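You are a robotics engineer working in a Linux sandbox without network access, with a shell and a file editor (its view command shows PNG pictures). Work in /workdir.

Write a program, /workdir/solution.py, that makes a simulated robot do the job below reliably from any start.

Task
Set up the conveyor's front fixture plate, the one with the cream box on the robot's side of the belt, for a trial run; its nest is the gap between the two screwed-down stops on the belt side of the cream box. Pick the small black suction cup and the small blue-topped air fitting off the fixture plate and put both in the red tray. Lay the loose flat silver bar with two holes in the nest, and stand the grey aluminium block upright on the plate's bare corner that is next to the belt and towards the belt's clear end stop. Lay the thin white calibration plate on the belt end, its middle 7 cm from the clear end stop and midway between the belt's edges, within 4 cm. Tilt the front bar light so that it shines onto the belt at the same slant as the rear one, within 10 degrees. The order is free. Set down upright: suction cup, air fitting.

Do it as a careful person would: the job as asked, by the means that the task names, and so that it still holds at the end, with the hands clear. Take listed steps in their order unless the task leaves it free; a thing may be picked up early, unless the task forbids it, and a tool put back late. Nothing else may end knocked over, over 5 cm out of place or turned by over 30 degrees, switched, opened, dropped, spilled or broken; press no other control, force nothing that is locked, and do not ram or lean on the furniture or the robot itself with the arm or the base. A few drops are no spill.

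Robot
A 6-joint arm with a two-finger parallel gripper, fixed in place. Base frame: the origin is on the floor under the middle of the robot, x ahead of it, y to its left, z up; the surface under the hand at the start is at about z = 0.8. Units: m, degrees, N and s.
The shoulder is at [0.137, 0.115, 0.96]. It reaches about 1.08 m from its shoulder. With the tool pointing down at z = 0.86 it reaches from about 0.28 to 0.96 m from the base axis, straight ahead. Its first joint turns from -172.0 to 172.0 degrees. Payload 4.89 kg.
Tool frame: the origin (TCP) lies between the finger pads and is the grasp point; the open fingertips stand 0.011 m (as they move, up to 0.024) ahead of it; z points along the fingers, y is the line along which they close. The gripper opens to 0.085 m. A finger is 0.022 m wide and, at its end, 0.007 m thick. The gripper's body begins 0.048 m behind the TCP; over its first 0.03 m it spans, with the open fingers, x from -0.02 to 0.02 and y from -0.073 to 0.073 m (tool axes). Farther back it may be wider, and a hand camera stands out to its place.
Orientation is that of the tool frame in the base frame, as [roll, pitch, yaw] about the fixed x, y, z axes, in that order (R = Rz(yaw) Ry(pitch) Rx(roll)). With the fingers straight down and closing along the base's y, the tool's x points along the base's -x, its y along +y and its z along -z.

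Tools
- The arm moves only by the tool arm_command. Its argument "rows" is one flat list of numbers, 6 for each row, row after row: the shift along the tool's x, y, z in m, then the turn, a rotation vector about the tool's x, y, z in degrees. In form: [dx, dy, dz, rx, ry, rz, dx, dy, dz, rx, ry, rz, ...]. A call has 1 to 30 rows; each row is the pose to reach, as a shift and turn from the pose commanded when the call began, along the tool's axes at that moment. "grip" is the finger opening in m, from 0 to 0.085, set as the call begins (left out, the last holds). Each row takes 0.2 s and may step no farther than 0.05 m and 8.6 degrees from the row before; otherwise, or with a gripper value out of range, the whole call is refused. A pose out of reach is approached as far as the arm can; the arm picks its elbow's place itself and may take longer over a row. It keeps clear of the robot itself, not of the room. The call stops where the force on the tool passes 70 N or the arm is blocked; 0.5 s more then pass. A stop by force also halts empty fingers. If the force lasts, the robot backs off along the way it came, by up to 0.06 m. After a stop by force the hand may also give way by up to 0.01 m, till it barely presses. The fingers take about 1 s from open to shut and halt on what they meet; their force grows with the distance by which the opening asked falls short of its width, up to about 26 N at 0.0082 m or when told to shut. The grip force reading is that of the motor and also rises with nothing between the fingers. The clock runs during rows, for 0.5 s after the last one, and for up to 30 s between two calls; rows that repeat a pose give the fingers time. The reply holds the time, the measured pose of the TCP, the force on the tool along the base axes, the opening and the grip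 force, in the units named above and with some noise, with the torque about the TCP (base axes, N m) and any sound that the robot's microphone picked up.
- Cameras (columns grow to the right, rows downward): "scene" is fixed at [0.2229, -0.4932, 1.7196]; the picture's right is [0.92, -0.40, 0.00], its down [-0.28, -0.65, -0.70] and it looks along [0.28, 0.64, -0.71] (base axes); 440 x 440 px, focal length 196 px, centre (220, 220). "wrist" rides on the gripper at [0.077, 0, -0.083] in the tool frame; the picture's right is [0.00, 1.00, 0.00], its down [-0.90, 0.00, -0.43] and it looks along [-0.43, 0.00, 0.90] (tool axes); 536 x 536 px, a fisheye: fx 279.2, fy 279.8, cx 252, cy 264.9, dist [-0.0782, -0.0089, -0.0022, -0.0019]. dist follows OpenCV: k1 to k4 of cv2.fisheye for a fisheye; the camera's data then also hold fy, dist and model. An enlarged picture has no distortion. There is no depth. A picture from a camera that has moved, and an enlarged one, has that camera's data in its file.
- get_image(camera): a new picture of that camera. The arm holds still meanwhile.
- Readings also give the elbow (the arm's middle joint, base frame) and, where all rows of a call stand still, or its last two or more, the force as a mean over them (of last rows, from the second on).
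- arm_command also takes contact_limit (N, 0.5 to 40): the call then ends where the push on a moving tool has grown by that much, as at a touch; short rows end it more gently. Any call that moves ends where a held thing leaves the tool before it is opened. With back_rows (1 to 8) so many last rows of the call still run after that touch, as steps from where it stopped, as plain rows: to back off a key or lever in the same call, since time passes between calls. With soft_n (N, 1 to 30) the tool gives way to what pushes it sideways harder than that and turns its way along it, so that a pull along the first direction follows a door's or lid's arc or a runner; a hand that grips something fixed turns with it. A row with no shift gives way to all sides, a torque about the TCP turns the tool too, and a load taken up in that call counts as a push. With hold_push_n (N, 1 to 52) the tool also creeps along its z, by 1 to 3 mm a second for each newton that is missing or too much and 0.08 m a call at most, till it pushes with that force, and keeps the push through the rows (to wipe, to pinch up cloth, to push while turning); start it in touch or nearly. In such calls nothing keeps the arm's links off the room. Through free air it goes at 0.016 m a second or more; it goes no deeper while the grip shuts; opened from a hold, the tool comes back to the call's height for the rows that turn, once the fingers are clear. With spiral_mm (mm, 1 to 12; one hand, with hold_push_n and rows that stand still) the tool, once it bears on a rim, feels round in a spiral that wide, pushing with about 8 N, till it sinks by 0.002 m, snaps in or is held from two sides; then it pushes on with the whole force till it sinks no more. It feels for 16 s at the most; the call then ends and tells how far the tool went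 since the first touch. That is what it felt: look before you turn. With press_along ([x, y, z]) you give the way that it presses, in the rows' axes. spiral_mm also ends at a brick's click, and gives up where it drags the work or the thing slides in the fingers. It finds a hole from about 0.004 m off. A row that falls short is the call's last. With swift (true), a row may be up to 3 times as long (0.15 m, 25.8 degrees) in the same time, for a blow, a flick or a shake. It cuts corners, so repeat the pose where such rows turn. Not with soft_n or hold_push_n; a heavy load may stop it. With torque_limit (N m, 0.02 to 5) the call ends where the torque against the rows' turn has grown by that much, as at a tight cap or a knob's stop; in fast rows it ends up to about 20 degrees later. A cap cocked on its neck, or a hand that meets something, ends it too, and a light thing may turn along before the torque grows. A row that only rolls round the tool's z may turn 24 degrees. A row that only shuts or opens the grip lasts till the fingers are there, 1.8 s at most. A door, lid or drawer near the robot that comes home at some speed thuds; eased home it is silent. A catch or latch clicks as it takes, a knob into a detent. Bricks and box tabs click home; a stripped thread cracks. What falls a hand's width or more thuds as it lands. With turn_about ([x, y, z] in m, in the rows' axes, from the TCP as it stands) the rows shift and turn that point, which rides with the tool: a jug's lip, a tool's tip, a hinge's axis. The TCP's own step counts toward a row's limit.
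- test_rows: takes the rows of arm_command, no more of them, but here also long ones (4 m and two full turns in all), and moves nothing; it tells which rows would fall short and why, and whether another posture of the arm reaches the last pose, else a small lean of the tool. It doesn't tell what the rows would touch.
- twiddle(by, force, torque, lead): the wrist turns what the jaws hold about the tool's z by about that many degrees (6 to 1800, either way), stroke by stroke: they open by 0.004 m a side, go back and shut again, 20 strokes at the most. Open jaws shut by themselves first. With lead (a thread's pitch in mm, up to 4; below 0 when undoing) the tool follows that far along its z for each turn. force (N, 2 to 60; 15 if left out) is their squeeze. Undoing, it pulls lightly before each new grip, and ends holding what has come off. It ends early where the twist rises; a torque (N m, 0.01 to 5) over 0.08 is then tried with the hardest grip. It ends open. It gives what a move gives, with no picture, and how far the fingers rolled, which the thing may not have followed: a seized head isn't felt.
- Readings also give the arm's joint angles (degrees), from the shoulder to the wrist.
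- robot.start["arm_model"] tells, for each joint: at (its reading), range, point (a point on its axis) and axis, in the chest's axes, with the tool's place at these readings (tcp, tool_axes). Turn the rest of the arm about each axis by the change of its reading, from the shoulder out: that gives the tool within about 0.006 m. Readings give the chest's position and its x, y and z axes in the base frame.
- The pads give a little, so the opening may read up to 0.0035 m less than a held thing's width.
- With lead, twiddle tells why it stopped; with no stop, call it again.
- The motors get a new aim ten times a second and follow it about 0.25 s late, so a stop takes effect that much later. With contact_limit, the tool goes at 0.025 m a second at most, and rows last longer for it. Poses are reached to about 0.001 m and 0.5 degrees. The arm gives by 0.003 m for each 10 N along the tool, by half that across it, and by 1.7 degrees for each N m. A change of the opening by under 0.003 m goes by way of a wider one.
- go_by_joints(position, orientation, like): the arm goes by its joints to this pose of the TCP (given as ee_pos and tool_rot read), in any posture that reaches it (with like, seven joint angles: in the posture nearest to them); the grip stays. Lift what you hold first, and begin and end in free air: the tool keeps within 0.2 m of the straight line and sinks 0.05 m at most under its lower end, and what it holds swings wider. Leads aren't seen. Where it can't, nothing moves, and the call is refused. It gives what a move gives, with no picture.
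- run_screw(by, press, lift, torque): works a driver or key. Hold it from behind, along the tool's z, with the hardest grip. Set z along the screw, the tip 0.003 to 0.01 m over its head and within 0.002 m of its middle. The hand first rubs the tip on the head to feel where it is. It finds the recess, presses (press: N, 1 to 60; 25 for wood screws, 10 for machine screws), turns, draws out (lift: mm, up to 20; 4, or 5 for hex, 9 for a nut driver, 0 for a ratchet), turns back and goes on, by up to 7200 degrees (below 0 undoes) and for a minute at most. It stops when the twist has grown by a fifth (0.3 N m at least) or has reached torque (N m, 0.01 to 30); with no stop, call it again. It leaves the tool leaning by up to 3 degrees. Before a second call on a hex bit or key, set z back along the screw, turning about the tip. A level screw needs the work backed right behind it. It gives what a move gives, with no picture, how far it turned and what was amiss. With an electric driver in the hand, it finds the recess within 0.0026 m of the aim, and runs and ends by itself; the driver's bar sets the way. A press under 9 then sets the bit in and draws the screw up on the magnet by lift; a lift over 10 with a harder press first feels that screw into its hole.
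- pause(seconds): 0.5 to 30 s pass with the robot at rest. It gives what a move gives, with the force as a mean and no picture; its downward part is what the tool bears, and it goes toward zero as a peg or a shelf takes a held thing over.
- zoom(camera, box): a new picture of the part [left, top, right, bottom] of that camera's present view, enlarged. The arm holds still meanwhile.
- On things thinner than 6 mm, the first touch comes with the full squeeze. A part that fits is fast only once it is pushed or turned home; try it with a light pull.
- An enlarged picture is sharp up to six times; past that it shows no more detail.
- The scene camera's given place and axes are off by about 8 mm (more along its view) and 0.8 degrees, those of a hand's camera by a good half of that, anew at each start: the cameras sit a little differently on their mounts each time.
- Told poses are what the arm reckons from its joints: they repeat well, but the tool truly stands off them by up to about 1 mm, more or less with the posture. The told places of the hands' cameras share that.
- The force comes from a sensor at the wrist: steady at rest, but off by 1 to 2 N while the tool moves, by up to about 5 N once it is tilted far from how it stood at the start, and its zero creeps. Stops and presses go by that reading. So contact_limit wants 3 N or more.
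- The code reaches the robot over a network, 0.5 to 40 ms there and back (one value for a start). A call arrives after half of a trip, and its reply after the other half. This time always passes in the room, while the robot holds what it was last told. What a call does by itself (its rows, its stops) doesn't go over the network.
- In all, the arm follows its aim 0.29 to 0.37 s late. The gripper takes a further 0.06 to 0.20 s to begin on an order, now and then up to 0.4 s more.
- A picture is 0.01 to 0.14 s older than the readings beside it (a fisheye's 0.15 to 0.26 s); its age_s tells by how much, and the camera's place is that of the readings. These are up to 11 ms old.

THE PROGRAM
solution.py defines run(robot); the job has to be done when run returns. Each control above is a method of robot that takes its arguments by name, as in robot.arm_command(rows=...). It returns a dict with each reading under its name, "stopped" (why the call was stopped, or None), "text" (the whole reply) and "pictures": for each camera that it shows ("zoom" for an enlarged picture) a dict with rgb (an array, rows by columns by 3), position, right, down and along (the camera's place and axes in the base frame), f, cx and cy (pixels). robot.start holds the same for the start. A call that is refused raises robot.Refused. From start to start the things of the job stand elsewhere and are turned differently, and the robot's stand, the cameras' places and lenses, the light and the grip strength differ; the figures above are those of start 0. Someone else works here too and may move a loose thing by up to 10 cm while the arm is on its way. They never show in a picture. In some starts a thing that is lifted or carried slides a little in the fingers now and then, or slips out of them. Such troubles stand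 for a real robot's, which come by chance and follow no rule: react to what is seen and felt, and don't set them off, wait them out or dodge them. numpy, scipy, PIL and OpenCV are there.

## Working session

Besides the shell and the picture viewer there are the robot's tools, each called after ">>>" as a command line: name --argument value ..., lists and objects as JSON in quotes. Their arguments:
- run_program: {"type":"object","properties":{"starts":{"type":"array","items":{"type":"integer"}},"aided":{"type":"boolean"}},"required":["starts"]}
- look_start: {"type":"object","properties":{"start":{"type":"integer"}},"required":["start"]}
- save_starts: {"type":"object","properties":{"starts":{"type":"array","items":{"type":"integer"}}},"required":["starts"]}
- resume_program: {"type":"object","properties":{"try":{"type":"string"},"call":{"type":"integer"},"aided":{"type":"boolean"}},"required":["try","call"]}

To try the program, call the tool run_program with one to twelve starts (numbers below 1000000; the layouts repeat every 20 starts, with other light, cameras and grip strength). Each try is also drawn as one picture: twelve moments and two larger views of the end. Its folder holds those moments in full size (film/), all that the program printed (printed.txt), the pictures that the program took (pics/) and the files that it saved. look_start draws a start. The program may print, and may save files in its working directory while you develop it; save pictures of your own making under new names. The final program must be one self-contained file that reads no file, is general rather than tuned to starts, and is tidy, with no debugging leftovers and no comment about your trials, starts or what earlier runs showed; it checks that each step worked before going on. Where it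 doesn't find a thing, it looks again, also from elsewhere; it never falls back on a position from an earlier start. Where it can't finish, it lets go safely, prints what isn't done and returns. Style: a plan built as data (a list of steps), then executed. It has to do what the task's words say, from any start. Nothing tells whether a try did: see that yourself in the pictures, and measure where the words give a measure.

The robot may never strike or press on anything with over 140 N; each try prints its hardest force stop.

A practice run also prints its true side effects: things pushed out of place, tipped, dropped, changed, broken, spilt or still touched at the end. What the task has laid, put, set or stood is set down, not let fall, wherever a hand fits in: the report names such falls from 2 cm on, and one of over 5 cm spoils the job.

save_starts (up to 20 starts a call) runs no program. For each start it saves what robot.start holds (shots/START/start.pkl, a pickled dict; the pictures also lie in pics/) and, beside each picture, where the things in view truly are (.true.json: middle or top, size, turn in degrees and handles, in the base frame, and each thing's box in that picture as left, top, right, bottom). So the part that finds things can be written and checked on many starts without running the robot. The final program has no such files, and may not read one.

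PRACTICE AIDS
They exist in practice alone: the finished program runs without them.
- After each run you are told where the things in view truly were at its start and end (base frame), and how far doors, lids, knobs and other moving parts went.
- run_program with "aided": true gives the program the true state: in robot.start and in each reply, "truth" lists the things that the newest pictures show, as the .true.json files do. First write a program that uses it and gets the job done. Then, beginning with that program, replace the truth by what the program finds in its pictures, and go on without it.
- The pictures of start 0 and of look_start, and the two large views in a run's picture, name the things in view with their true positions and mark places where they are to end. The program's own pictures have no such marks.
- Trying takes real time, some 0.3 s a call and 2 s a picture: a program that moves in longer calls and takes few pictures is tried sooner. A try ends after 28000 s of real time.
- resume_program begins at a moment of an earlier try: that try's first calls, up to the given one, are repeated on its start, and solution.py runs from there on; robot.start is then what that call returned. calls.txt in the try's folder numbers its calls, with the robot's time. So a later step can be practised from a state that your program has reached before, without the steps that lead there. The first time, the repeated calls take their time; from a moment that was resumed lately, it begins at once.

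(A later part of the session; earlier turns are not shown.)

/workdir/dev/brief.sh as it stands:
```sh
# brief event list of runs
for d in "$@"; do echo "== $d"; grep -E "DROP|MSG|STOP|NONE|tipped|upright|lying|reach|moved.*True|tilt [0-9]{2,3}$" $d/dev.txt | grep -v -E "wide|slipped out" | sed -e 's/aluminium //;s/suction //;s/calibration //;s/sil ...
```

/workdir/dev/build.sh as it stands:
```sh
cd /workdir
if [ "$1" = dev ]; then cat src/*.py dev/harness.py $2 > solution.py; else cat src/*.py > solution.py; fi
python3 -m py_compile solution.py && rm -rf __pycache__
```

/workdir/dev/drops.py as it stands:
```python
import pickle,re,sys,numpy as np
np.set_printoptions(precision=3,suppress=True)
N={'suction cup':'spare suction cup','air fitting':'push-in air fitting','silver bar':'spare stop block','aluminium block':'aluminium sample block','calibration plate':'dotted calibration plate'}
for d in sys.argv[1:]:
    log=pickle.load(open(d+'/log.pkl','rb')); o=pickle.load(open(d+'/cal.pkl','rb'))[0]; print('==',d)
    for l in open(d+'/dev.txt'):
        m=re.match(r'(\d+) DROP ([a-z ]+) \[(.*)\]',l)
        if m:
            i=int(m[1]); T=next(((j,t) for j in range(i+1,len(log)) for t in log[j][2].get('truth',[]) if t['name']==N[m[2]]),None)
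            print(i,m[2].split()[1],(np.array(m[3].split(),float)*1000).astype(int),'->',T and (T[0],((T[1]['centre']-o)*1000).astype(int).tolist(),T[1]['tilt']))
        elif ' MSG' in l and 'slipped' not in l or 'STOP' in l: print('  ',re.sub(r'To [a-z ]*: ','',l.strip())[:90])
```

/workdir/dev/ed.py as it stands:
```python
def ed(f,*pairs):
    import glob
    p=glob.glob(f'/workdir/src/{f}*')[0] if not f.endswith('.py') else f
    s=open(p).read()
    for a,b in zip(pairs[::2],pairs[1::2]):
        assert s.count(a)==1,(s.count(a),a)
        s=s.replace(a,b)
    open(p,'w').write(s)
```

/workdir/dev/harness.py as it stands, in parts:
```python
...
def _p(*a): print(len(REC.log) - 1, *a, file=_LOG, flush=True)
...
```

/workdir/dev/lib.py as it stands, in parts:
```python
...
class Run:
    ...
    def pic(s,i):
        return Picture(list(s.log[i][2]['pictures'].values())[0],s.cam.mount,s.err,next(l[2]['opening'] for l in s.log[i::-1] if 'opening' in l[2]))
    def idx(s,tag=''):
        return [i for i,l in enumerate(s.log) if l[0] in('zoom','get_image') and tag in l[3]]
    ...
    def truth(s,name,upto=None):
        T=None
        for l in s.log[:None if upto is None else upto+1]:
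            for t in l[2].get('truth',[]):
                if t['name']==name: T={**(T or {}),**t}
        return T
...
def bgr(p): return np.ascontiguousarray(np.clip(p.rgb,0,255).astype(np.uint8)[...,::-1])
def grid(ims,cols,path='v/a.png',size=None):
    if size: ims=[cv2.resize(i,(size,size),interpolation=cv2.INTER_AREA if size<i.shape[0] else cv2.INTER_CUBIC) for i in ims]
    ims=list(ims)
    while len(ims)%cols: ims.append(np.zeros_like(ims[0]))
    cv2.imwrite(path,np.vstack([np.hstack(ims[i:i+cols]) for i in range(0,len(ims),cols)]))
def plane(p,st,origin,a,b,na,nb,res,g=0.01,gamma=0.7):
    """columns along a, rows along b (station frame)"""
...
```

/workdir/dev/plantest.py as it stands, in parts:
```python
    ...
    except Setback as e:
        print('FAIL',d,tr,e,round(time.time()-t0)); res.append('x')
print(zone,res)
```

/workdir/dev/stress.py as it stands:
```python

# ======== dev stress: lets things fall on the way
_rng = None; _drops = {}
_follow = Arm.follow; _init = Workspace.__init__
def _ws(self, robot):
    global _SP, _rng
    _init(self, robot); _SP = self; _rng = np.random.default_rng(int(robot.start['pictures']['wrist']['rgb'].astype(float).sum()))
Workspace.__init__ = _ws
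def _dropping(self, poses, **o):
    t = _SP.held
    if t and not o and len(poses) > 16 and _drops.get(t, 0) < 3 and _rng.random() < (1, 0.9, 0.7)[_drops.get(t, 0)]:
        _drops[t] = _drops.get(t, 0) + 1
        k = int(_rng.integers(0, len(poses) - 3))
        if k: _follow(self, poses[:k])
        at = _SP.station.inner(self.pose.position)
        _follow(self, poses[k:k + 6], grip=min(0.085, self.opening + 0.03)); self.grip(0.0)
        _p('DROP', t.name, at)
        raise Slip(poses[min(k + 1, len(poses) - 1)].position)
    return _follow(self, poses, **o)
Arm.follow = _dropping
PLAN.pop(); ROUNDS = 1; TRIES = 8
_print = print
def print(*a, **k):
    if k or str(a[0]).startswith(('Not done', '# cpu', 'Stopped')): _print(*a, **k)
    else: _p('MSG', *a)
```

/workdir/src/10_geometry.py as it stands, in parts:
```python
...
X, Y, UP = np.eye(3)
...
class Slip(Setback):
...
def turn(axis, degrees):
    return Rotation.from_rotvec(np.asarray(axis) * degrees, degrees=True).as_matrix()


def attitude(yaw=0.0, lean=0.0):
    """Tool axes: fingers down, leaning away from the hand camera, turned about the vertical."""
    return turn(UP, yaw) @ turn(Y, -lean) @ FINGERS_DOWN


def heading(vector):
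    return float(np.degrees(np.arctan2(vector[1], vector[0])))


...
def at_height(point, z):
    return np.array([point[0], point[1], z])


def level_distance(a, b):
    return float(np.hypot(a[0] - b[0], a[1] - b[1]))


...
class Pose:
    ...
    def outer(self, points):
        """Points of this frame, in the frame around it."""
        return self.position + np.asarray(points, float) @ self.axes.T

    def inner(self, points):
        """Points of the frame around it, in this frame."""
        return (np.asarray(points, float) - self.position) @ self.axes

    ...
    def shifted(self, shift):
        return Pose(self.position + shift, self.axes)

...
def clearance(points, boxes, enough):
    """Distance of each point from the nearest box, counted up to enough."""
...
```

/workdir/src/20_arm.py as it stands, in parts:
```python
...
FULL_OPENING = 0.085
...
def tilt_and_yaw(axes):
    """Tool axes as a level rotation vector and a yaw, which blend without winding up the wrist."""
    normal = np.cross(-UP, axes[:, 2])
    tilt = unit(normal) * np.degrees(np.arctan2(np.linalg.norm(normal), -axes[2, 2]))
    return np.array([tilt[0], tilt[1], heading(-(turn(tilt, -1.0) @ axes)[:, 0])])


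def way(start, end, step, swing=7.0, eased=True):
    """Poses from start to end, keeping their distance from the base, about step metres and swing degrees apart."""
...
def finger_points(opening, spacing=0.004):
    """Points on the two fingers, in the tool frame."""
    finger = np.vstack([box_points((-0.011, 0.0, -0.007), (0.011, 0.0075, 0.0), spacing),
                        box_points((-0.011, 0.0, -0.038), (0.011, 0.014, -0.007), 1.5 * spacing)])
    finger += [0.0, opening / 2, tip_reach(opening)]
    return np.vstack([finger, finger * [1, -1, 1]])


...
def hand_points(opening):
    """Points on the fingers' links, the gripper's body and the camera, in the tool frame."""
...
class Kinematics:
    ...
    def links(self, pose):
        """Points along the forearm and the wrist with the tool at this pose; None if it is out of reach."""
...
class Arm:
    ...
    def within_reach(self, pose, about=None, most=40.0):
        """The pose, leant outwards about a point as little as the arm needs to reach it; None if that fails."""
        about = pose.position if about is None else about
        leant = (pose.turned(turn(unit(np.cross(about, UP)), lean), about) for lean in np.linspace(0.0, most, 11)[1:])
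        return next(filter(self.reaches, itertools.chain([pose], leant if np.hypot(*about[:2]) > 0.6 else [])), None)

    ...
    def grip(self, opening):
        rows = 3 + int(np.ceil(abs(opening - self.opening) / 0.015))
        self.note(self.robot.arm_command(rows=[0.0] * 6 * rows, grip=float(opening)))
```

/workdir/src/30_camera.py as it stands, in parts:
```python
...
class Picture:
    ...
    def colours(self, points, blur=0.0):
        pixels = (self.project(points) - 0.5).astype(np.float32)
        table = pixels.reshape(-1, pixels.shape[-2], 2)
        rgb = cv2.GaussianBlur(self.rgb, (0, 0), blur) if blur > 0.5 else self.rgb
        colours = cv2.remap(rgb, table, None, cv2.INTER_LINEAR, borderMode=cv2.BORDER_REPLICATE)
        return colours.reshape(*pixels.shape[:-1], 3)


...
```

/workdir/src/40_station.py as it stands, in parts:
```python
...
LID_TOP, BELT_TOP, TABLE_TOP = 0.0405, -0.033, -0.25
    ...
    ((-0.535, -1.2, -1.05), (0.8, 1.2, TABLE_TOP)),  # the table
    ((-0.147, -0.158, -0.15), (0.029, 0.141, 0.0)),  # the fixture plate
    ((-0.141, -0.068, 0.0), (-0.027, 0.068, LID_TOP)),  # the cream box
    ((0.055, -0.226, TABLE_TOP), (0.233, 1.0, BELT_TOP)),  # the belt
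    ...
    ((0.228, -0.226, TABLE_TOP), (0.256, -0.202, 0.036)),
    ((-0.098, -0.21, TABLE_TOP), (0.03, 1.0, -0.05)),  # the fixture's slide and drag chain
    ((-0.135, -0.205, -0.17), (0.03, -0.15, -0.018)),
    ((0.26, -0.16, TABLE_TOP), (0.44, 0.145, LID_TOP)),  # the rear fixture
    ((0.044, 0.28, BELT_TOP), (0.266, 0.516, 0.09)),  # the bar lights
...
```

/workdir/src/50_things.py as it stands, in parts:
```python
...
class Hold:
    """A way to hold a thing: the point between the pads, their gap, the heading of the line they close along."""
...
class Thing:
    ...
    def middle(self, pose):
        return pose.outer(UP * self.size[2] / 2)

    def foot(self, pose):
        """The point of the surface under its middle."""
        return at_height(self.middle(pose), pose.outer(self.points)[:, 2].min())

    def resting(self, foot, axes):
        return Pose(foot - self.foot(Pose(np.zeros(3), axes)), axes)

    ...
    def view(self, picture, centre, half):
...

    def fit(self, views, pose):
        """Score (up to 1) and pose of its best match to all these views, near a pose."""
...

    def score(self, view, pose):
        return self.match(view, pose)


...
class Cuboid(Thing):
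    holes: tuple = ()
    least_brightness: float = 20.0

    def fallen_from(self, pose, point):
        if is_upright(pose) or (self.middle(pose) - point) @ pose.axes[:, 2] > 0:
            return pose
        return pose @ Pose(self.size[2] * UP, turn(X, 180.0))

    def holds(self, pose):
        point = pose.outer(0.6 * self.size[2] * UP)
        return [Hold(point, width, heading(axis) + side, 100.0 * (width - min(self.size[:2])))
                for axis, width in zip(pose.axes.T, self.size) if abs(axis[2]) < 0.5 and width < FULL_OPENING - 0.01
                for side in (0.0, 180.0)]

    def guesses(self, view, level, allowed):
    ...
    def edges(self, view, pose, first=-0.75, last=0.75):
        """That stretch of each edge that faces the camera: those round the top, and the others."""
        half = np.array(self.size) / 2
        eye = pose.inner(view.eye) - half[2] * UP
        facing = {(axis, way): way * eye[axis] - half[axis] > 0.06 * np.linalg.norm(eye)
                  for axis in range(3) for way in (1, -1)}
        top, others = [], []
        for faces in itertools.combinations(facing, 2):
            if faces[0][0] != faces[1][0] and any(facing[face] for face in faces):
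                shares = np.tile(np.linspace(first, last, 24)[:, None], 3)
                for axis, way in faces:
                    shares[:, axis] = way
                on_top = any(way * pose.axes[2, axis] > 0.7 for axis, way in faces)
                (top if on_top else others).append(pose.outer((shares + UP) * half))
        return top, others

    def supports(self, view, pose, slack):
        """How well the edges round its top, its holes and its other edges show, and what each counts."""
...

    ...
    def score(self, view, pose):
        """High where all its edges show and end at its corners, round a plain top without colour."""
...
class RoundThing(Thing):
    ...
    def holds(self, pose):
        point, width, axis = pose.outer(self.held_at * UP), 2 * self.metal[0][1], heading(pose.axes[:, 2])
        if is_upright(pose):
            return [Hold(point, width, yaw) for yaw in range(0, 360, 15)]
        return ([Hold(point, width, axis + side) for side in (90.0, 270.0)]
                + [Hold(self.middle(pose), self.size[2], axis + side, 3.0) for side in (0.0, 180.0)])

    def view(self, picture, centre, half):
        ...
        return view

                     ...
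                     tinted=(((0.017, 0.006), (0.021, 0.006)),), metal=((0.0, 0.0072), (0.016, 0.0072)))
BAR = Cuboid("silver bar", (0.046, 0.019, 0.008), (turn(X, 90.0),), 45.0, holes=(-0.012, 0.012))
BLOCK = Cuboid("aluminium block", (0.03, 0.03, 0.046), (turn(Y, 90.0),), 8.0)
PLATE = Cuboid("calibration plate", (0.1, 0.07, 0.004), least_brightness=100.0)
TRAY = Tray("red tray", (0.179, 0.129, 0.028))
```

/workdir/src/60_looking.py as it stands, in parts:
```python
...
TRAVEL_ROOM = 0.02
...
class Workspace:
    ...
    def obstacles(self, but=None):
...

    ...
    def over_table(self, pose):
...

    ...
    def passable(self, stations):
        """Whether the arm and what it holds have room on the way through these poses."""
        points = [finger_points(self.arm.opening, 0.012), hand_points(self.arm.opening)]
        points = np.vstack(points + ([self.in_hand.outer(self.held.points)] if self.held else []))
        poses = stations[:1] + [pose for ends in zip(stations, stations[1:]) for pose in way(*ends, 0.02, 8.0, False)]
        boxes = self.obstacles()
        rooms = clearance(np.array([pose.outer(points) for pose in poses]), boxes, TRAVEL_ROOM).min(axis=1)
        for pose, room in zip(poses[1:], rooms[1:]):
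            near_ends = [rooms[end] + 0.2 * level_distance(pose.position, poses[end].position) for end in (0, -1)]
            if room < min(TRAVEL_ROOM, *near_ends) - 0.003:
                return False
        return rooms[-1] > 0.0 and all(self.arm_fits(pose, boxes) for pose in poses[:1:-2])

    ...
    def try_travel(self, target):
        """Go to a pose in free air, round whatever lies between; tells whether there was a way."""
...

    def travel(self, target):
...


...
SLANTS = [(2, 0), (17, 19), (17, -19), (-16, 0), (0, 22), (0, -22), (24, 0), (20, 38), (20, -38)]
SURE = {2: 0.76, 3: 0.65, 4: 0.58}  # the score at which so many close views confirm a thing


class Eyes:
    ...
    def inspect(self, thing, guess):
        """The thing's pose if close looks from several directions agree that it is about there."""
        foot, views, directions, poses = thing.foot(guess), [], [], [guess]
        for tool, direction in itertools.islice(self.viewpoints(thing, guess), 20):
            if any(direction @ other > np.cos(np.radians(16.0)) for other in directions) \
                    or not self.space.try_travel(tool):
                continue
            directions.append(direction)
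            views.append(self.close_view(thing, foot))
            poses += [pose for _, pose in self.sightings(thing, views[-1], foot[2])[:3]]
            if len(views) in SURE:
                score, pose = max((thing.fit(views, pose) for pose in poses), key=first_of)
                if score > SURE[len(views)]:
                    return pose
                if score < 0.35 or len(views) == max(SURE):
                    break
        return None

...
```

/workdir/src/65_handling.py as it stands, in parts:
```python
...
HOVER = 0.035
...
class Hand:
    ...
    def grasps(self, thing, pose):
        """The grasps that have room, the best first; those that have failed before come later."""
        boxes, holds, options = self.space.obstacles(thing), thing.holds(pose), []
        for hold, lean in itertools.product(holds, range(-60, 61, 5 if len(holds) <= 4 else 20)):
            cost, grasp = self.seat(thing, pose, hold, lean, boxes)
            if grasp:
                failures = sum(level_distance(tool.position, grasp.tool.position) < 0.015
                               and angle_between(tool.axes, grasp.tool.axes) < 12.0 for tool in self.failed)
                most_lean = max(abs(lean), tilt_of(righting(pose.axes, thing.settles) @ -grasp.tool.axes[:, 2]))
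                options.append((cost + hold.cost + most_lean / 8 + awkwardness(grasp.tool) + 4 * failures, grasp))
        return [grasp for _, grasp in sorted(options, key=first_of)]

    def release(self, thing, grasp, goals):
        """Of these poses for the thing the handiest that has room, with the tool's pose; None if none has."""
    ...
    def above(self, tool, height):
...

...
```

```bash
cd /workdir
awk '($1>=198 && $1<=250)' runs/014_start51/dev.txt | grep -v "wide.*\[\] \[\]" | cut -c1-130; echo; awk '($1>=120 && $1<=160)' runs/014_start53/dev.txt | grep -v tray| cut -c1-130; echo;  awk '($1>=125 && $1<=160)' runs/014_start51/dev.txt | grep -E "grasp|release"| cut -c1-130;  awk '($1>=186 && $1<=210)' runs/014_start53/dev.txt | cut -c1-130
cat > /tmp/a.py <<'E'
exec(open('dev/lib.py').read())
ims=[]
r=Run('runs/013_start45')
for i in (312,314,317,322,353,355,358,363):
    p=r.pic(i); T=r.truth('aluminium sample block',i); c=np.array(T['centre'])
    v=BLOCK.view(p,c-.023*UP,.01); s,pose=BLOCK.fit([v],Pose(c-.023*UP,turn(UP,T['yaw'])))
    g=np.linspace(-.013,.013,300); P=pose.outer(g[:,None,None]*X+g[None,:,None]*Y+.046*UP)
    a=p.colours(P).mean(-1); h=cv2.GaussianBlur(a,(0,0),2.5)-cv2.GaussianBlur(a,(0,0),20); print(i,round(s,2),h.std())
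    ims.append(np.clip(128+h*80,0,255).astype(np.uint8))
grid(ims,4)
E
python3 /tmp/a.py
```

```text
199 heard: thud
200 grip 0.0 22.1 [-0.4, -0.4, 0.8]
200 DROP silver bar [-0.2705  0.0011 -0.0232]
200 MSG To lay the silver bar in the nest: it slipped out of the fingers.
203 wide silver bar 0.8 [0.49, 0.44] err [ 3.9 -6.7] tilt 90
213 inspect silver bar [0.54, 0.6, 0.5] NONE at [ 0.4674 -0.0769  0.7996] tipped -68 yaw 22 err [-0.6 -0.9] tilt 90
221 inspect silver bar [0.55, 0.6, 0.5] NONE at [ 0.4674 -0.0769  0.7996] tipped -68 yaw 22 err [-0.6 -0.9] tilt 90
223 wide silver bar 0.8 [0.5, 0.4] err [-160.7 -145.2] tilt 90
229 inspect silver bar [0.33] NONE at [ 0.2702 -0.2032  0.8036] tipped -90 yaw 0 err [-197.8 -127.2] tilt 90
231 wide silver bar 0.8 [0.44, 0.44, 0.4] err [-161.9 -140.7] tilt 90
242 wide silver bar 1.05 [0.35] err [258.5  -4.6] tilt 90
243 wide silver bar 1.09 [0.52, 0.44, 0.39] err [242.1 -59.5] tilt 90
246 wide silver bar 1.017 [0.45] err [ 308.7 -251.2] tilt 90

120 grip 0.0148 25.1 [0.1, 0.1, 0.7]
122 inhand air fitting 0.0148 off [-0.2 -0.3 -0.3] tilt 0 planned 0
126 grip 0.0 14.5 [0.4, 0.0, 0.1]
126 DROP air fitting [-0.4661  0.3531 -0.1616]
133 wide air fitting 0.8 [] []
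135 wide air fitting 0.8 [0.68, 0.6] err [-9.7 -8.8] tilt 0
140 inspect air fitting [0.9] [0.2733 0.2612 0.8034] up yaw -1 err [0.3 0.2] tilt 0
140 grasp air fitting [0.2733 0.2612 0.8321] [ 0. -0. 30.] 0.0304 final
143 moved air fitting False [0.87]
146 grip 0.0148 24.8 [-0.3, 0.1, 0.6]
148 inhand air fitting 0.0148 off [ 1.  -0.7 -0.5] tilt 0 planned 0
150 inhand air fitting 0.0148 off [ 0.7  0.  -1.6] tilt 1 planned 0
150 release [0.2695 0.2648 0.8034] [0.2695 0.2648 0.8321] [ 0. -0. 31.]
153 touch left [-0.5  0.3  7.5] [0.1, -0.1, 1.4]

139 grasp air fitting [0.3626 0.2838 0.8318] [ 0. -0. 30.] 0.0304 final
149 release [0.3637 0.283  0.8031] [0.3637 0.283  0.8318] [ 0. -0. 21.]
187 wide silver bar 1.017 [0.53] err [  32.7 -237.1] tilt 0
194 inspect silver bar [0.71, 0.72] [ 0.7428 -0.0902  1.0499] up yaw -0 err [-0.2  0.8] tilt 0
194 grasp silver bar [ 0.7428 -0.0902  1.0746] [ 0. -0. -0.] 0.035 final
196 moved silver bar False [0.12]
198 touch left [ 0.1 -0.1 16.1] [-0.4, -0.2, 1.3]
198 MSG To lay the silver bar in the nest: a finger met something on the way to the silver bar.
203 inspect silver bar [0.77] [ 0.7391 -0.0598  1.0499] up yaw -0 err [0.1 0.2] tilt 0
203 grasp silver bar [ 0.7421 -0.0599  1.0757] [ 0. -0. -0.] 0.035 final
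205 moved silver bar False [0.06]
207 touch left [-0.3 -0.3  8.9] [0.3, 0.0, 1.1]
209 grip 0.0188 24.9 [0.1, -0.3, 1.9]
312 0.86 0.8328677
314 0.9 0.66150314
317 0.9 0.67644674
322 0.18 1.767492
353 0.87 0.8441365
355 0.9 0.69647014
358 0.85 0.93225205
363 0.18 2.1006925
```

View /workdir/v/a.png

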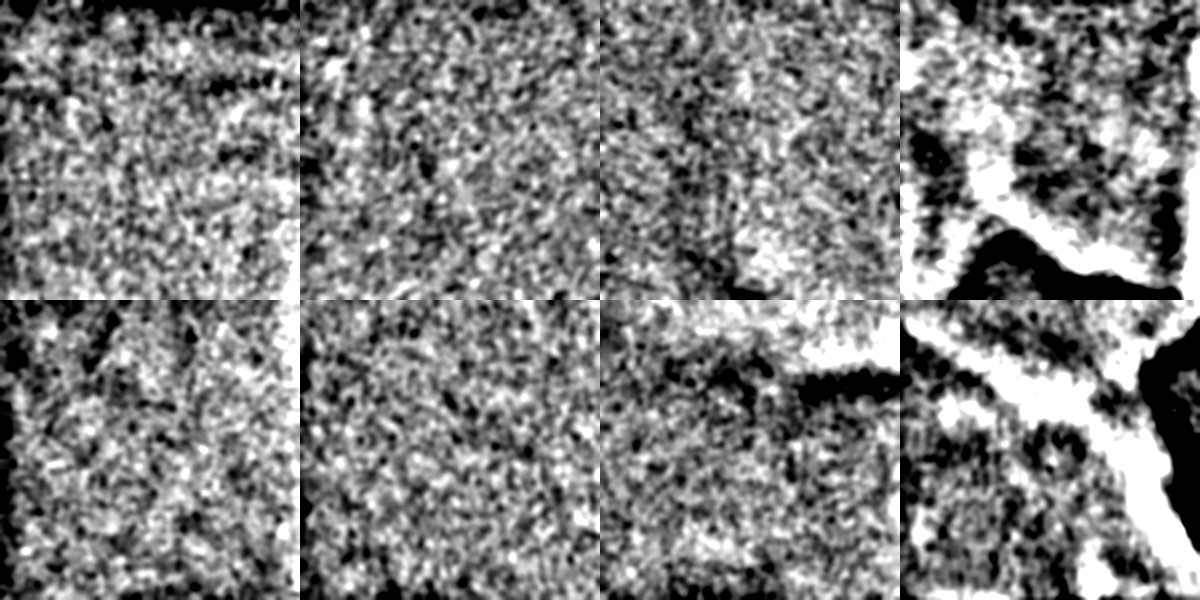

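```bash
cd /workdir; cat > /tmp/a.py <<'E'
exec(open('dev/lib.py').read())
ims=[]
def add(d,lo,hi,n,kind=None):
    r=Run('runs/'+d)
    for i in [i for i in r.idx() if lo<=i<=hi and (not kind or r.log[i][0]==kind)][-n:]: ims.append((255*(bgr(r.pic(i))/255)**.7).astype(np.uint8))
add('014_start55',148,159,1,'get_image');add('014_start55',148,159,1);add('014_start50',360,369,1);add('014_start51',360,372,1);add('014_start52',102,115,1)
import glob
for d in glob.glob('runs/010*'):
    r=Run(d); ii=r.idx('under')
    if ii: ims.append((255*(bgr(r.pic(ii[1]))/255)**.7).astype(np.uint8)); print(d,ii,[r.st.inner(r.pic(i).camera.position) for i in ii]); break
grid(ims,3,size=420)
E
python3 /tmp/a.py
```

```text
runs/010_start28 [127, 130, 133, 136, 139, 142] [array([-0.3812, -0.1974, -0.0936]), array([-0.3816, -0.1993,  0.0044]), array([-0.3815,  0.    , -0.0956]), array([-0.3813, -0.0004,  0.0033]), array([-0.3819,  0.2003, -0.0956]), array([-0.3812,  0.1995,  0.0049])]
```

View /workdir/v/a.png

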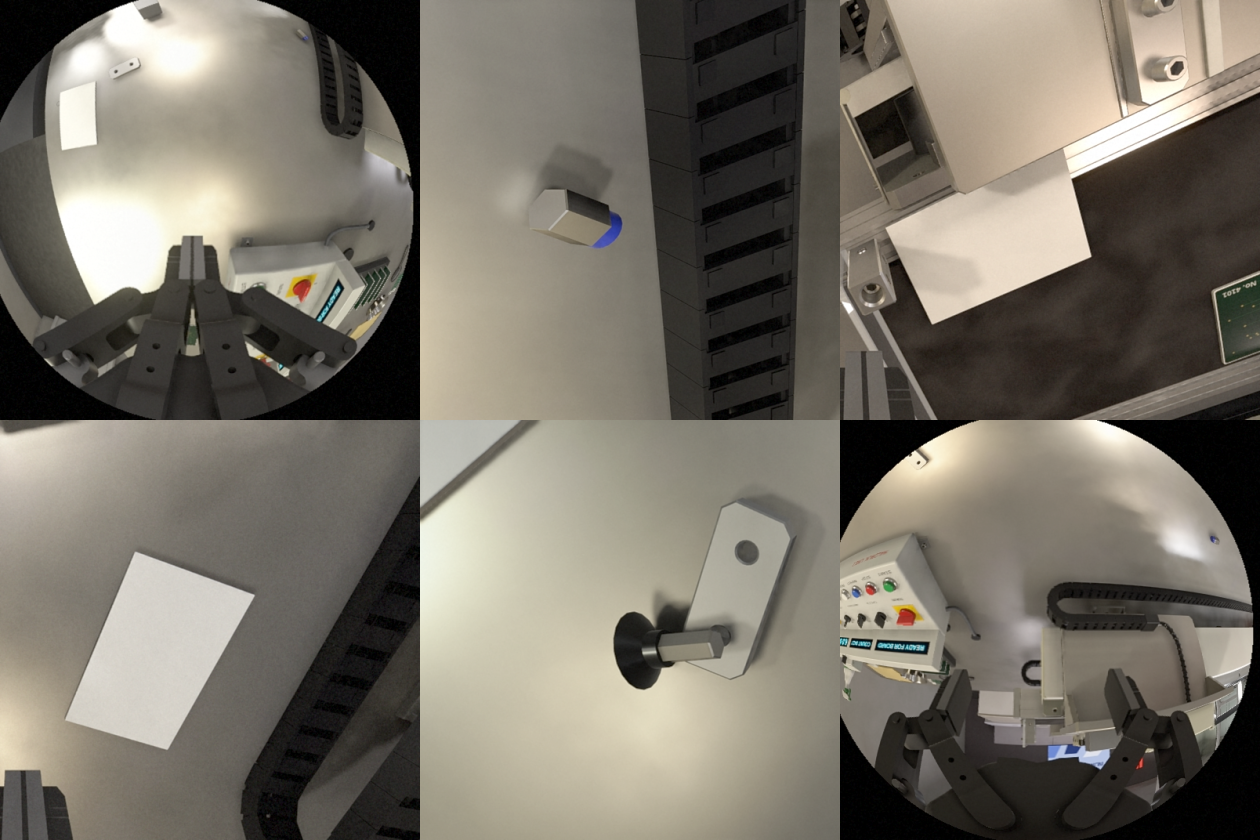

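```bash
cd /workdir && cat > /tmp/a.py <<'E'
exec(open('dev/lib.py').read())
r=Run('runs/010_start28'); ims=[]
for i in (127,133,139,136):
    ims.append(plane(r.pic(i),r.st,[-.095,.24,.08],-Y,-UP,640,440,.0008,g=.02))
grid(ims,2)
E
python3 /tmp/a.py
```

```text
(no output)
```

View /workdir/v/a.png

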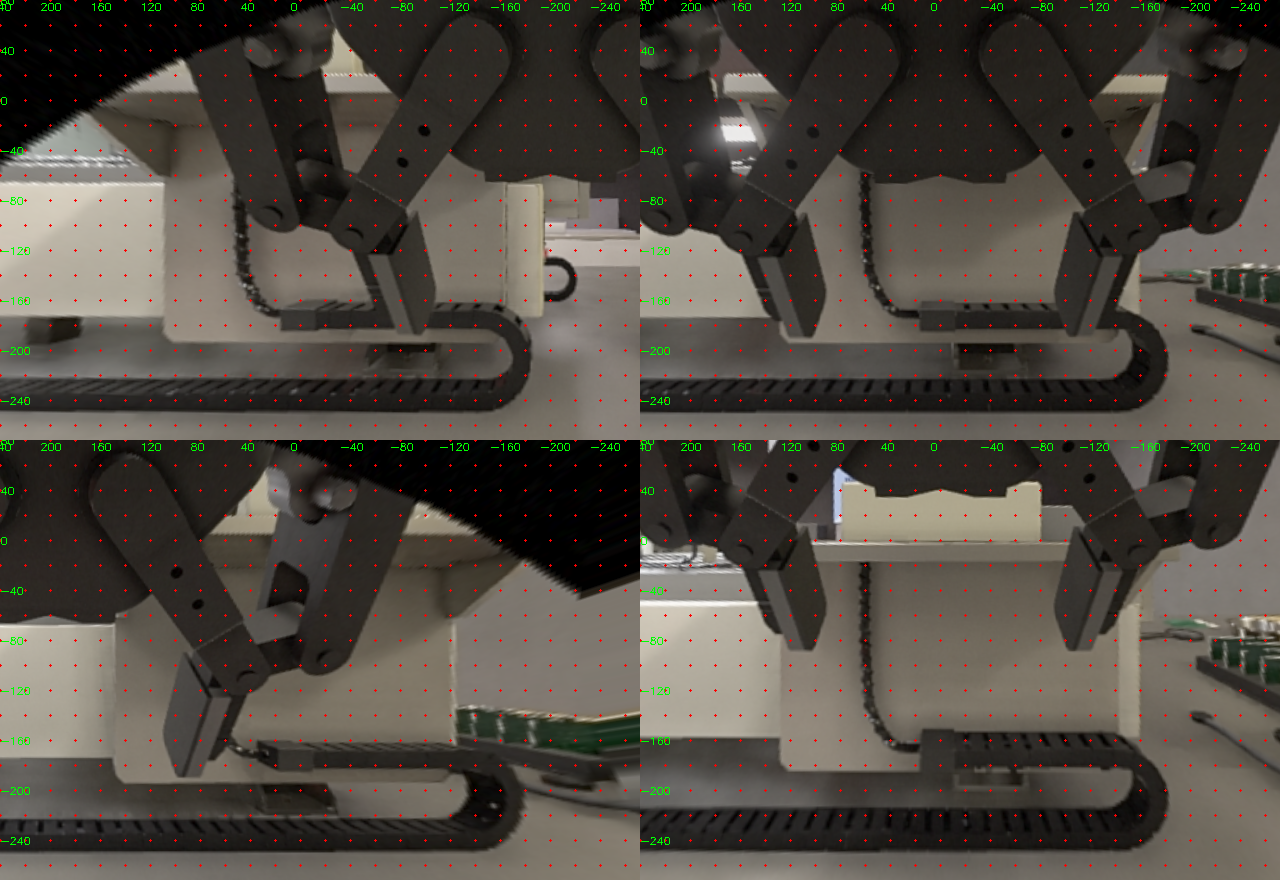

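```bash
cd /workdir; cat > /tmp/e.py <<'E'
exec(open('/workdir/dev/ed.py').read())
ed('40','''    ((-0.147, -0.158, -0.15), (0.029, 0.141, 0.0)),  # the fixture plate
''','''    ((-0.147, -0.158, -0.02), (0.029, 0.141, 0.0)),  # the fixture plate and its gussets
    ((-0.14, -0.158, -0.06), (0.0, -0.13, -0.02)),
    ((-0.14, 0.113, -0.06), (0.0, 0.141, -0.02)),
''','''    ((-0.098, -0.21, TABLE_TOP), (0.03, 1.0, -0.05)),  # the fixture's slide and drag chain
    ((-0.135, -0.205, -0.17), (0.03, -0.15, -0.018)),
''','''    ((-0.08, -0.16, TABLE_TOP), (0.03, 0.145, -0.02)),  # the fixture's carriage, its slide and its drag chain
    ((-0.05, -0.2, TABLE_TOP), (0.03, 1.0, -0.05)),
    ((-0.097, -0.185, TABLE_TOP), (0.03, 1.0, -0.165)),
''')
ed('50','''    holes: tuple = ()
''','''    holes: tuple = ()
    chamfer: float = 0.0  # of its upright edges
''',
'''        point = pose.outer(0.6 * self.size[2] * UP)
        return [Hold(point, width, heading(axis) + side, 100.0 * (width - min(self.size[:2])))
                for axis, width in zip(pose.axes.T, self.size) if abs(axis[2]) < 0.5 and width < FULL_OPENING - 0.01
                for side in (0.0, 180.0)]
''','''        offsets = (0.0, -0.03, 0.03) if self.size[0] > FULL_OPENING else (0.0,)
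        return [Hold(pose.outer([offset, 0.0, 0.6 * self.size[2]]), width, heading(axis) + side,
                     100.0 * (width - min(self.size[:2])) + 200.0 * abs(offset))
                for axis, width in zip(pose.axes.T, self.size) if abs(axis[2]) < 0.5 and width < FULL_OPENING - 0.01
                for side in (0.0, 180.0) for offset in offsets]
''',
'''                on_top = any(''','''                if [axis for axis, _ in faces] == [0, 1]:
                    shares[:, 0] *= 1.0 - self.chamfer / half[0]
                on_top = any(''',
'''        return ([Hold(point, width, axis + side) for side in (90.0, 270.0)]
                + [Hold(self.middle(pose), self.size[2], axis + side, 3.0) for side in (0.0, 180.0)])
''','''        return [hold for side in (0.0, 180.0) for hold in (
            Hold(point, width, axis + side + 90.0), Hold(self.middle(pose), self.size[2], axis + side, 3.0),
            Hold(pose.outer(0.001 * UP), self.size[0], axis + side + 90.0, 8.0))]
''','holes=(-0.012, 0.012))','holes=(-0.012, 0.012), chamfer=0.003)')
ed('65','len(holds) <= 4','len(holds) <= 6')
ed('60','if score > SURE[len(views)]:','if score > SURE[len(views)] - BARE_TABLE * (len(views) > 2 and self.space.over_table(pose)):',
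'confirm a thing\n','confirm a thing\nBARE_TABLE = 0.1  # so much less will do on the table, where nothing else looks alike\n')
E
python3 /tmp/e.py; cat > /tmp/a.py <<'E'
exec(open('dev/lib.py').read())
r=Run('runs/014_start51'); ii=[i for i in r.idx() if 205<=i<=213]; g=BAR.resting(np.array([.4674,-.0769,.7996]),turn(UP,22)@BAR.tipped[0])
V=[BAR.view(r.pic(i),BAR.foot(g),.015) for i in ii]; s,p=BAR.fit(V,g); print(s,[round(BAR.score(v,p),2) for v in V])
for v in V: print(BAR.supports(v,p,2.0)[0].round(2))
E
python3 /tmp/a.py; (timeout 500 python3 dev/plantest.py 3 40 wall > /tmp/t1 2>&1 & timeout 500 python3 dev/plantest.py 4 40 tray > /tmp/t2 2>&1; wait; cat /tmp/t1 /tmp/t2)
```

```text
0.5845126615919123 [np.float64(0.79), np.float64(0.76), np.float64(0.21), np.float64(0.75), np.float64(0.41)]
[0.73 0.65 0.87 0.86 0.5  0.57 0.14 0.55 0.58]
[0.55 0.59 0.89 0.63 0.64 0.5  0.04 0.34 0.63]
[-0.   -0.05  0.65  0.62  0.38  0.21  0.58  0.23  0.54 -0.06  0.4 ]
[0.67 0.69 0.89 0.7  0.56 0.44]
[0.35 0.63 0.91 0.59 0.22 0.16 0.71 0.13 0.65 0.76 0.45]
FAIL aluminium block st[ 0.74  -0.042] [-0.154  0.218 -0.25 ] up 11 ['0'] there is no free way to a place 2
FAIL calibration plate st[0.79  0.008] [-0.15   0.194 -0.25 ] up 67 [] there is no room to take the calibration plate 0
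FAIL air fitting st[ 0.74  -0.142] [-0.131 -0.024 -0.25 ] tip 55 [] there is no room to take the air fitting 1
wall ['25L15U0F', '45U0F', 'x', '15L45U0F', '45U0F', '45L15U0F', '5L40U0F', '60U0F', '0F', '45U0F', '10L40U0F', '20U0F', '40U0F', '20F', '30U0F', '35L40U0F', '15L40U0F', '35L40U0F', '0F', '45U0F', '0F', '30U0F', '50U0F', 'x', '40L45U0F', 'x', '25F', '0F', '0F', '20U0F', '40L45U0F', '0F', '25U0F', '0F', '55U0F', '30L40U0F', '0F', '40U0F', '20U0F', '15U0F']
FAIL air fitting st[ 0.74  -0.042] [-0.327  0.436 -0.247] tip -78 [] there is no room to take the air fitting 1
FAIL suction cup st[0.79  0.008] [-0.306  0.197 -0.247] tip -64 [] there is no room to take the suction cup 1
FAIL air fitting st[0.79  0.008] [-0.336  0.426 -0.247] tip -51 [] there is no room to take the air fitting 1
tray ['0F', '15U0F', '0L45U0F', '0L15U0F', '15U0F', '10L45U0F', '20U0F', '45U0F', '0F', '0F', 'x', '45U0F', '0F', 'x', '30U0F', '30U0F', '0F', '0F', '10L15U0F', '25U0F', '0F', '10L15U0F', '0F', '0L15U0F', '0F', '15U0F', '0F', '5L45U0F', '20U0F', '0F', '0F', '40U0F', 'x', '15U0F', '0F', '0F', '15L45U0F', '0F', '15U0F', '15U0F']
```

```bash
cd /workdir && sed -e "s/print('FAIL',d,tr,e,round(time.time()-t0)); res.append('x')/print('FAIL',d,tr,e); dbg(sp,h,g,targets) if 'free way' in str(e) else 0/" -e "s/^res=\[\]/res=[]\nexec(open('\/tmp\/dbg.py').read())/" dev/plantest.py > /tmp/p.py; cat > /tmp/dbg.py <<'E'
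def dbg(sp,h,g,targets):
    st=sp.station; end=h.above(h.release(sp.held,g,targets)[1],HOVER); s=sp.arm.pose
    print(st.inner(s.position),tilt_and_yaw(s.axes),st.inner(end.position),tilt_and_yaw(end.axes),st.inner(sp.places[TRAY].position))
    out=s.shifted([-.11,0,.01]); B=sp.obstacles()
    P=np.vstack([finger_points(sp.arm.opening,.012),hand_points(sp.arm.opening),sp.in_hand.outer(sp.held.points)])
    for p in [s]+way(s,out,.02,8,False): L=sp.arm.links(p); print(clearance(p.outer(P),B,.02).min(), L is not None and clearance(L,B,.1).min())
    sys.exit()
E
python3 /tmp/p.py 3 5 wall
```

```text
FAIL aluminium block st[ 0.74  -0.042] [-0.154  0.218 -0.25 ] up 11 ['0'] there is no free way to a place
[-0.1541  0.2178 -0.1719] [ 0.     -0.     10.9246] [-0.005  -0.123   0.0781] [ 0. -0. -0.] [-0.3705  0.3284 -0.25  ]
0.02 0.1
0.02 0.1
0.02 0.1
0.02 0.1
0.02 0.1
0.02 0.1
0.02 0.1
```

```bash
cd /workdir && sed -i 's/^    for p in \[s\].*$/    for h_ in (.0,.06):\n      S=[out,Pose(at_height(out.position,end.position[2]+h_),out.axes),end.shifted(h_*UP+.001),end]; print(sp.passable(S),sp.legs(s,out),[ (round(clearance(p.outer(P),B,.02).min()*1000), (L:=sp.arm.links(p)) is not None and round(clearance(L,B,.1).min()*1000)) for e in zip(S,S[1:]) for p in way(*e,.04,8,False)])/' /tmp/dbg.py; python3 /tmp/p.py 3 5 wall
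```

```text
FAIL aluminium block st[ 0.74  -0.042] [-0.154  0.218 -0.25 ] up 11 ['0'] there is no free way to a place
[-0.1541  0.2178 -0.1719] [ 0.     -0.     10.9246] [-0.005  -0.123   0.0781] [ 0. -0. -0.] [-0.3705  0.3284 -0.25  ]
False None [(20, 100), (20, 100), (20, 100), (20, 100), (20, 100), (20, 100), (20, 100), (20, 100), (20, 100), (20, 100), (18, 100), (-5, 100), (-5, 100), (-5, 100), (-5, 100), (-5, 100), (8, 100), (20, 100), (20, 100)]
True None [(20, 100), (20, 100), (20, 100), (20, 100), (20, 100), (20, 100), (20, 100), (20, 100), (20, 100), (20, 100), (20, 100), (20, 100), (20, 100), (20, 100), (20, 100), (20, 100), (20, 100), (20, 100), (20, 100), (20, 100), (20, 100)]
```

```bash
cd /workdir && python3 - <<'E'
s=open('/tmp/dbg.py').read()
s=s.replace("    for h_ in (.0,.06):\n      S=[out,Pose(at_height(out.position,end.position[2]+h_),out.axes),end.shifted(h_*UP+.001),end]","    for h_ in (.0,):\n      print(sp.arm.within_reach(Pose(at_height(s.position,out.position[2]),s.axes))); S=[s,Pose(at_height(s.position,out.position[2]),s.axes),out]")
open('/tmp/dbg.py','w').write(s)
E
python3 /tmp/p.py 3 5 wall; grep -n "def within_reach" -A5 src/20_arm.py
```

```text
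FAIL aluminium block st[ 0.74  -0.042] [-0.154  0.218 -0.25 ] up 11 ['0'] there is no free way to a place
[-0.1541  0.2178 -0.1719] [ 0.     -0.     10.9246] [-0.005  -0.123   0.0781] [ 0. -0. -0.] [-0.3705  0.3284 -0.25  ]
Pose(position=array([0.5859, 0.1758, 0.8881]), axes=array([[-0.9819, -0.1895,  0.    ],
       [-0.1895,  0.9819,  0.    ],
       [ 0.    ,  0.    , -1.    ]]))
False None [(13, 100), (20, 100), (20, 100), (20, 100)]
118:    def within_reach(self, pose, about=None, most=40.0):
119-        """The pose, leant outwards about a point as little as the arm needs to reach it; None if that fails."""
120-        about = pose.position if about is None else about
121-        leant = (pose.turned(turn(unit(np.cross(about, UP)), lean), about) for lean in np.linspace(0.0, most, 11)[1:])
122-        return next(filter(self.reaches, itertools.chain([pose], leant if np.hypot(*about[:2]) > 0.6 else [])), None)
123-
```

```bash
cd /workdir && cat > /tmp/e.py <<'E'
exec(open('/workdir/dev/ed.py').read())
ed('40','((-0.147, -0.158, -0.02), (0.029','((-0.147, -0.158, -0.032), (0.029')
ed('60','''        for pose, room in zip(poses[1:], rooms[1:]):
            near_ends = [rooms[end] + 0.2 * level_distance(pose.position, poses[end].position) for end in (0, -1)]
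''','''        for pose, room in zip(poses[1:], rooms[1:]):
            near_ends = [min(rooms[end], TRAVEL_ROOM / 2) + 0.2 * level_distance(pose.position, poses[end].position)
                         for end in (0, -1)]
''')
s=open('/workdir/dev/stress.py').read()
a=s.index('    if t and not o'); b=s.index('    return _follow')
s=s[:a]+'''    if t and not o and len(poses) > 22 and _drops.get(t, 0) < 1:
        _drops[t] = 1
        for _ in range(20):
            x = _rng.uniform(-0.2, -0.16) if t is PLATE else _rng.uniform(-0.17, -0.125)
            p = _SP.station @ Pose(np.array([x, _rng.uniform(-0.2, 0.17), -0.195]), turn(Y, -_rng.uniform(25, 45)) @ attitude(_rng.uniform(-90, 90)))
            if _SP.try_travel(p): break
        self.grip(min(0.085, self.opening + 0.03)); _SP.held = None
        _SP.travel(_SP.station @ Pose(np.array([-0.28, 0, -0.1]), attitude())); self.grip(0.0); _SP.held = t
        _p('DROP', t.name, _SP.station.inner(p.position))
        raise Slip(p.position)
'''+s[b:]
open('/workdir/dev/under.py','w').write(s.replace('TRIES = 8','TRIES = 5'))
E
python3 /tmp/e.py; sh dev/build.sh dev dev/under.py
```

```text
(no output)
```

>>> run_program --starts '[56,57,61]' --aided true

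```text
start 56: the program ran to its end; ended at 902 s after 488 calls; force stops 0; side effects: none; picture: runs/015_start56/film.png
truly, at the start (base frame, m): reject tray top [0.28, 0.283, 0.802], turned 31.0 degrees; aluminium sample block middle [0.376, 0.078, 0.823], turned -161.0 degrees; front fixture plate corner top [0.73, -0.212, 1.05], turned -90.0 degrees; front bar light middle [0.806, 0.307, 1.113], turned to 5.0 degrees (shut 0.0, open 75.0); spare stop block middle [0.378, -0.131, 0.804], turned 170.0 degrees; front fixture nest top [0.74, -0.092, 1.052], turned -90.0 degrees; dotted calibration plate middle [0.275, -0.25, 0.802], turned -90.0 degrees; belt end top [0.886, -0.255, 1.017], turned -90.0 degrees
truly, at the end (base frame, m): spare suction cup middle [0.306, 0.296, 0.816], turned -163.0 degrees; reject tray top [0.28, 0.283, 0.802], turned 31.0 degrees; push-in air fitting middle [0.255, 0.265, 0.814], turned 161.0 degrees; aluminium sample block middle [0.736, -0.215, 1.073], turned -90.0 degrees; front fixture plate corner top [0.73, -0.212, 1.05], turned -90.0 degrees; front bar light middle [0.806, 0.307, 1.113], turned to 5.0 degrees (shut 0.0, open 75.0); spare stop block middle [0.744, -0.092, 1.054], turned -90.0 degrees; front fixture nest top [0.74, -0.092, 1.052], turned -90.0 degrees; dotted calibration plate middle [0.885, -0.247, 1.019], turned -90.0 degrees; belt end top [0.886, -0.255, 1.017], turned -90.0 degrees
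truly, parts that move: front bar light turns from 0 (shut) to 75 (open) degrees: 5 at the start, 5 to 5 on the way, 5 at the end; front fixture plate slides from 0 (shut) to 932 (open) mm: 0 at the start, 0 to 0 on the way, 0 at the end; front drag chain bend slides from 0 (shut) to 468 (open) mm: 0 at the start, 0 to 0 on the way, 0 at the end; rear board pusher slides from 0 (shut) to 92 (open) mm: 0 at the start, 0 to 0 on the way, 0 at the end; rear fixture plate slides from 0 (shut) to 932 (open) mm: 0 at the start, 0 to 0 on the way, 0 at the end; rear drag chain bend slides from 0 (shut) to 468 (open) mm: 0 at the start, 0 to 0 on the way, 0 at the end; front board pusher slides from 0 (shut) to 92 (open) mm: 0 at the start, 0 to 0 on the way, 0 at the end; main switch turns from 0 (shut) to 90 (open) degrees: 90 at the start, 90 to 90 on the way, 90 at the end
# cpu 71.0 pictures 180

start 57: the program ran to its end; ended at 1135 s after 601 calls; force stops 0; side effects: station block tipped; picture: runs/015_start57/film.png
truly, at the start (base frame, m): reject tray top [0.305, 0.352, 0.802], turned -82.0 degrees; aluminium sample block middle [0.356, -0.003, 0.823], turned 104.0 degrees; front fixture plate corner top [0.73, -0.162, 1.05], turned -90.0 degrees; front bar light middle [0.806, 0.357, 1.113], turned to 5.0 degrees (shut 0.0, open 75.0); spare stop block middle [0.427, -0.177, 0.804], turned 95.0 degrees; front fixture nest top [0.74, -0.042, 1.052], turned -90.0 degrees; dotted calibration plate middle [0.275, -0.2, 0.802], turned -90.0 degrees; belt end top [0.886, -0.205, 1.017], turned -90.0 degrees; front fixture plate middle [0.69, -0.05, 1.0], slid to 0.0 (shut 0.0, open 0.932)
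truly, at the end (base frame, m): 
truly, parts that move: front bar light turns from 0 (shut) to 75 (open) degrees: 5 at the start, 5 to 5 on the way, 5 at the end; front fixture plate slides from 0 (shut) to 932 (open) mm: 0 at the start, 0 to 0 on the way, 0 at the end; front drag chain bend slides from 0 (shut) to 468 (open) mm: 0 at the start, 0 to 0 on the way, 0 at the end; rear board pusher slides from 0 (shut) to 92 (open) mm: 0 at the start, 0 to 0 on the way, 0 at the end; rear fixture plate slides from 0 (shut) to 932 (open) mm: 0 at the start, 0 to 0 on the way, 0 at the end; main switch turns from 0 (shut) to 90 (open) degrees: 90 at the start, 90 to 90 on the way, 90 at the end; belt start button slides from 0 (shut) to 3 (open) mm: -0 at the start, -0 to -0 on the way, -0 at the end; rear bar light turns from 0 (shut) to 75 (open) degrees: 42 at the start, 42 to 42 on the way, 42 at the end
# cpu 86.0 pictures 212

start 61: the program ran to its end; ended at 1016 s after 569 calls; force stops 0; side effects: block tipped; target was dropped, not set down; dotted calibration plate was let fall 31 cm into its place; picture: runs/015_start61/film.png
truly, at the start (base frame, m): reject tray top [0.47, 0.368, 0.802], turned -155.0 degrees; push-in air fitting middle [0.809, -0.12, 1.06], turned -93.0 degrees; aluminium sample block middle [0.381, 0.053, 0.823], turned 178.0 degrees; front fixture plate corner top [0.78, -0.112, 1.05], turned -90.0 degrees; front bar light middle [0.856, 0.407, 1.113], turned to 5.0 degrees (shut 0.0, open 75.0); spare stop block middle [0.5, -0.026, 0.804], turned -90.0 degrees; front fixture nest top [0.79, 0.008, 1.052], turned -90.0 degrees; dotted calibration plate middle [0.365, -0.121, 0.802], turned -89.0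 degrees; belt end top [0.936, -0.155, 1.017], turned -90.0 degrees
truly, at the end (base frame, m): spare suction cup middle [0.498, 0.381, 0.816], turned 14.0 degrees; reject tray top [0.47, 0.368, 0.802], turned -155.0 degrees; aluminium sample block middle [0.786, -0.113, 1.073], turned -90.0 degrees; front fixture plate corner top [0.78, -0.112, 1.05], turned -90.0 degrees; front bar light middle [0.856, 0.407, 1.113], turned to 5.0 degrees (shut 0.0, open 75.0); front fixture nest top [0.79, 0.008, 1.052], turned -90.0 degrees; dotted calibration plate middle [0.601, -0.12, 0.802], turned 88.0 degrees; belt end top [0.936, -0.155, 1.017], turned -90.0 degrees
truly, parts that move: front bar light turns from 0 (shut) to 75 (open) degrees: 5 at the start, 5 to 5 on the way, 5 at the end; front fixture plate slides from 0 (shut) to 932 (open) mm: 0 at the start, 0 to 0 on the way, 0 at the end; front drag chain bend slides from 0 (shut) to 468 (open) mm: 0 at the start, 0 to 0 on the way, 0 at the end; rear board pusher slides from 0 (shut) to 92 (open) mm: 0 at the start, 0 to 0 on the way, 0 at the end; rear fixture plate slides from 0 (shut) to 932 (open) mm: 0 at the start, 0 to 0 on the way, 0 at the end; rear drag chain bend slides from 0 (shut) to 468 (open) mm: 0 at the start, 0 to 0 on the way, 0 at the end; main switch turns from 0 (shut) to 90 (open) degrees: 90 at the start, 90 to 90 on the way, 90 at the end; belt start button slides from 0 (shut) to 3 (open) mm: -0 at the start, -0 to -0 on the way, -0 at the end
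Not done: lay the calibration plate on the belt end.
# cpu 92.4 pictures 221
```

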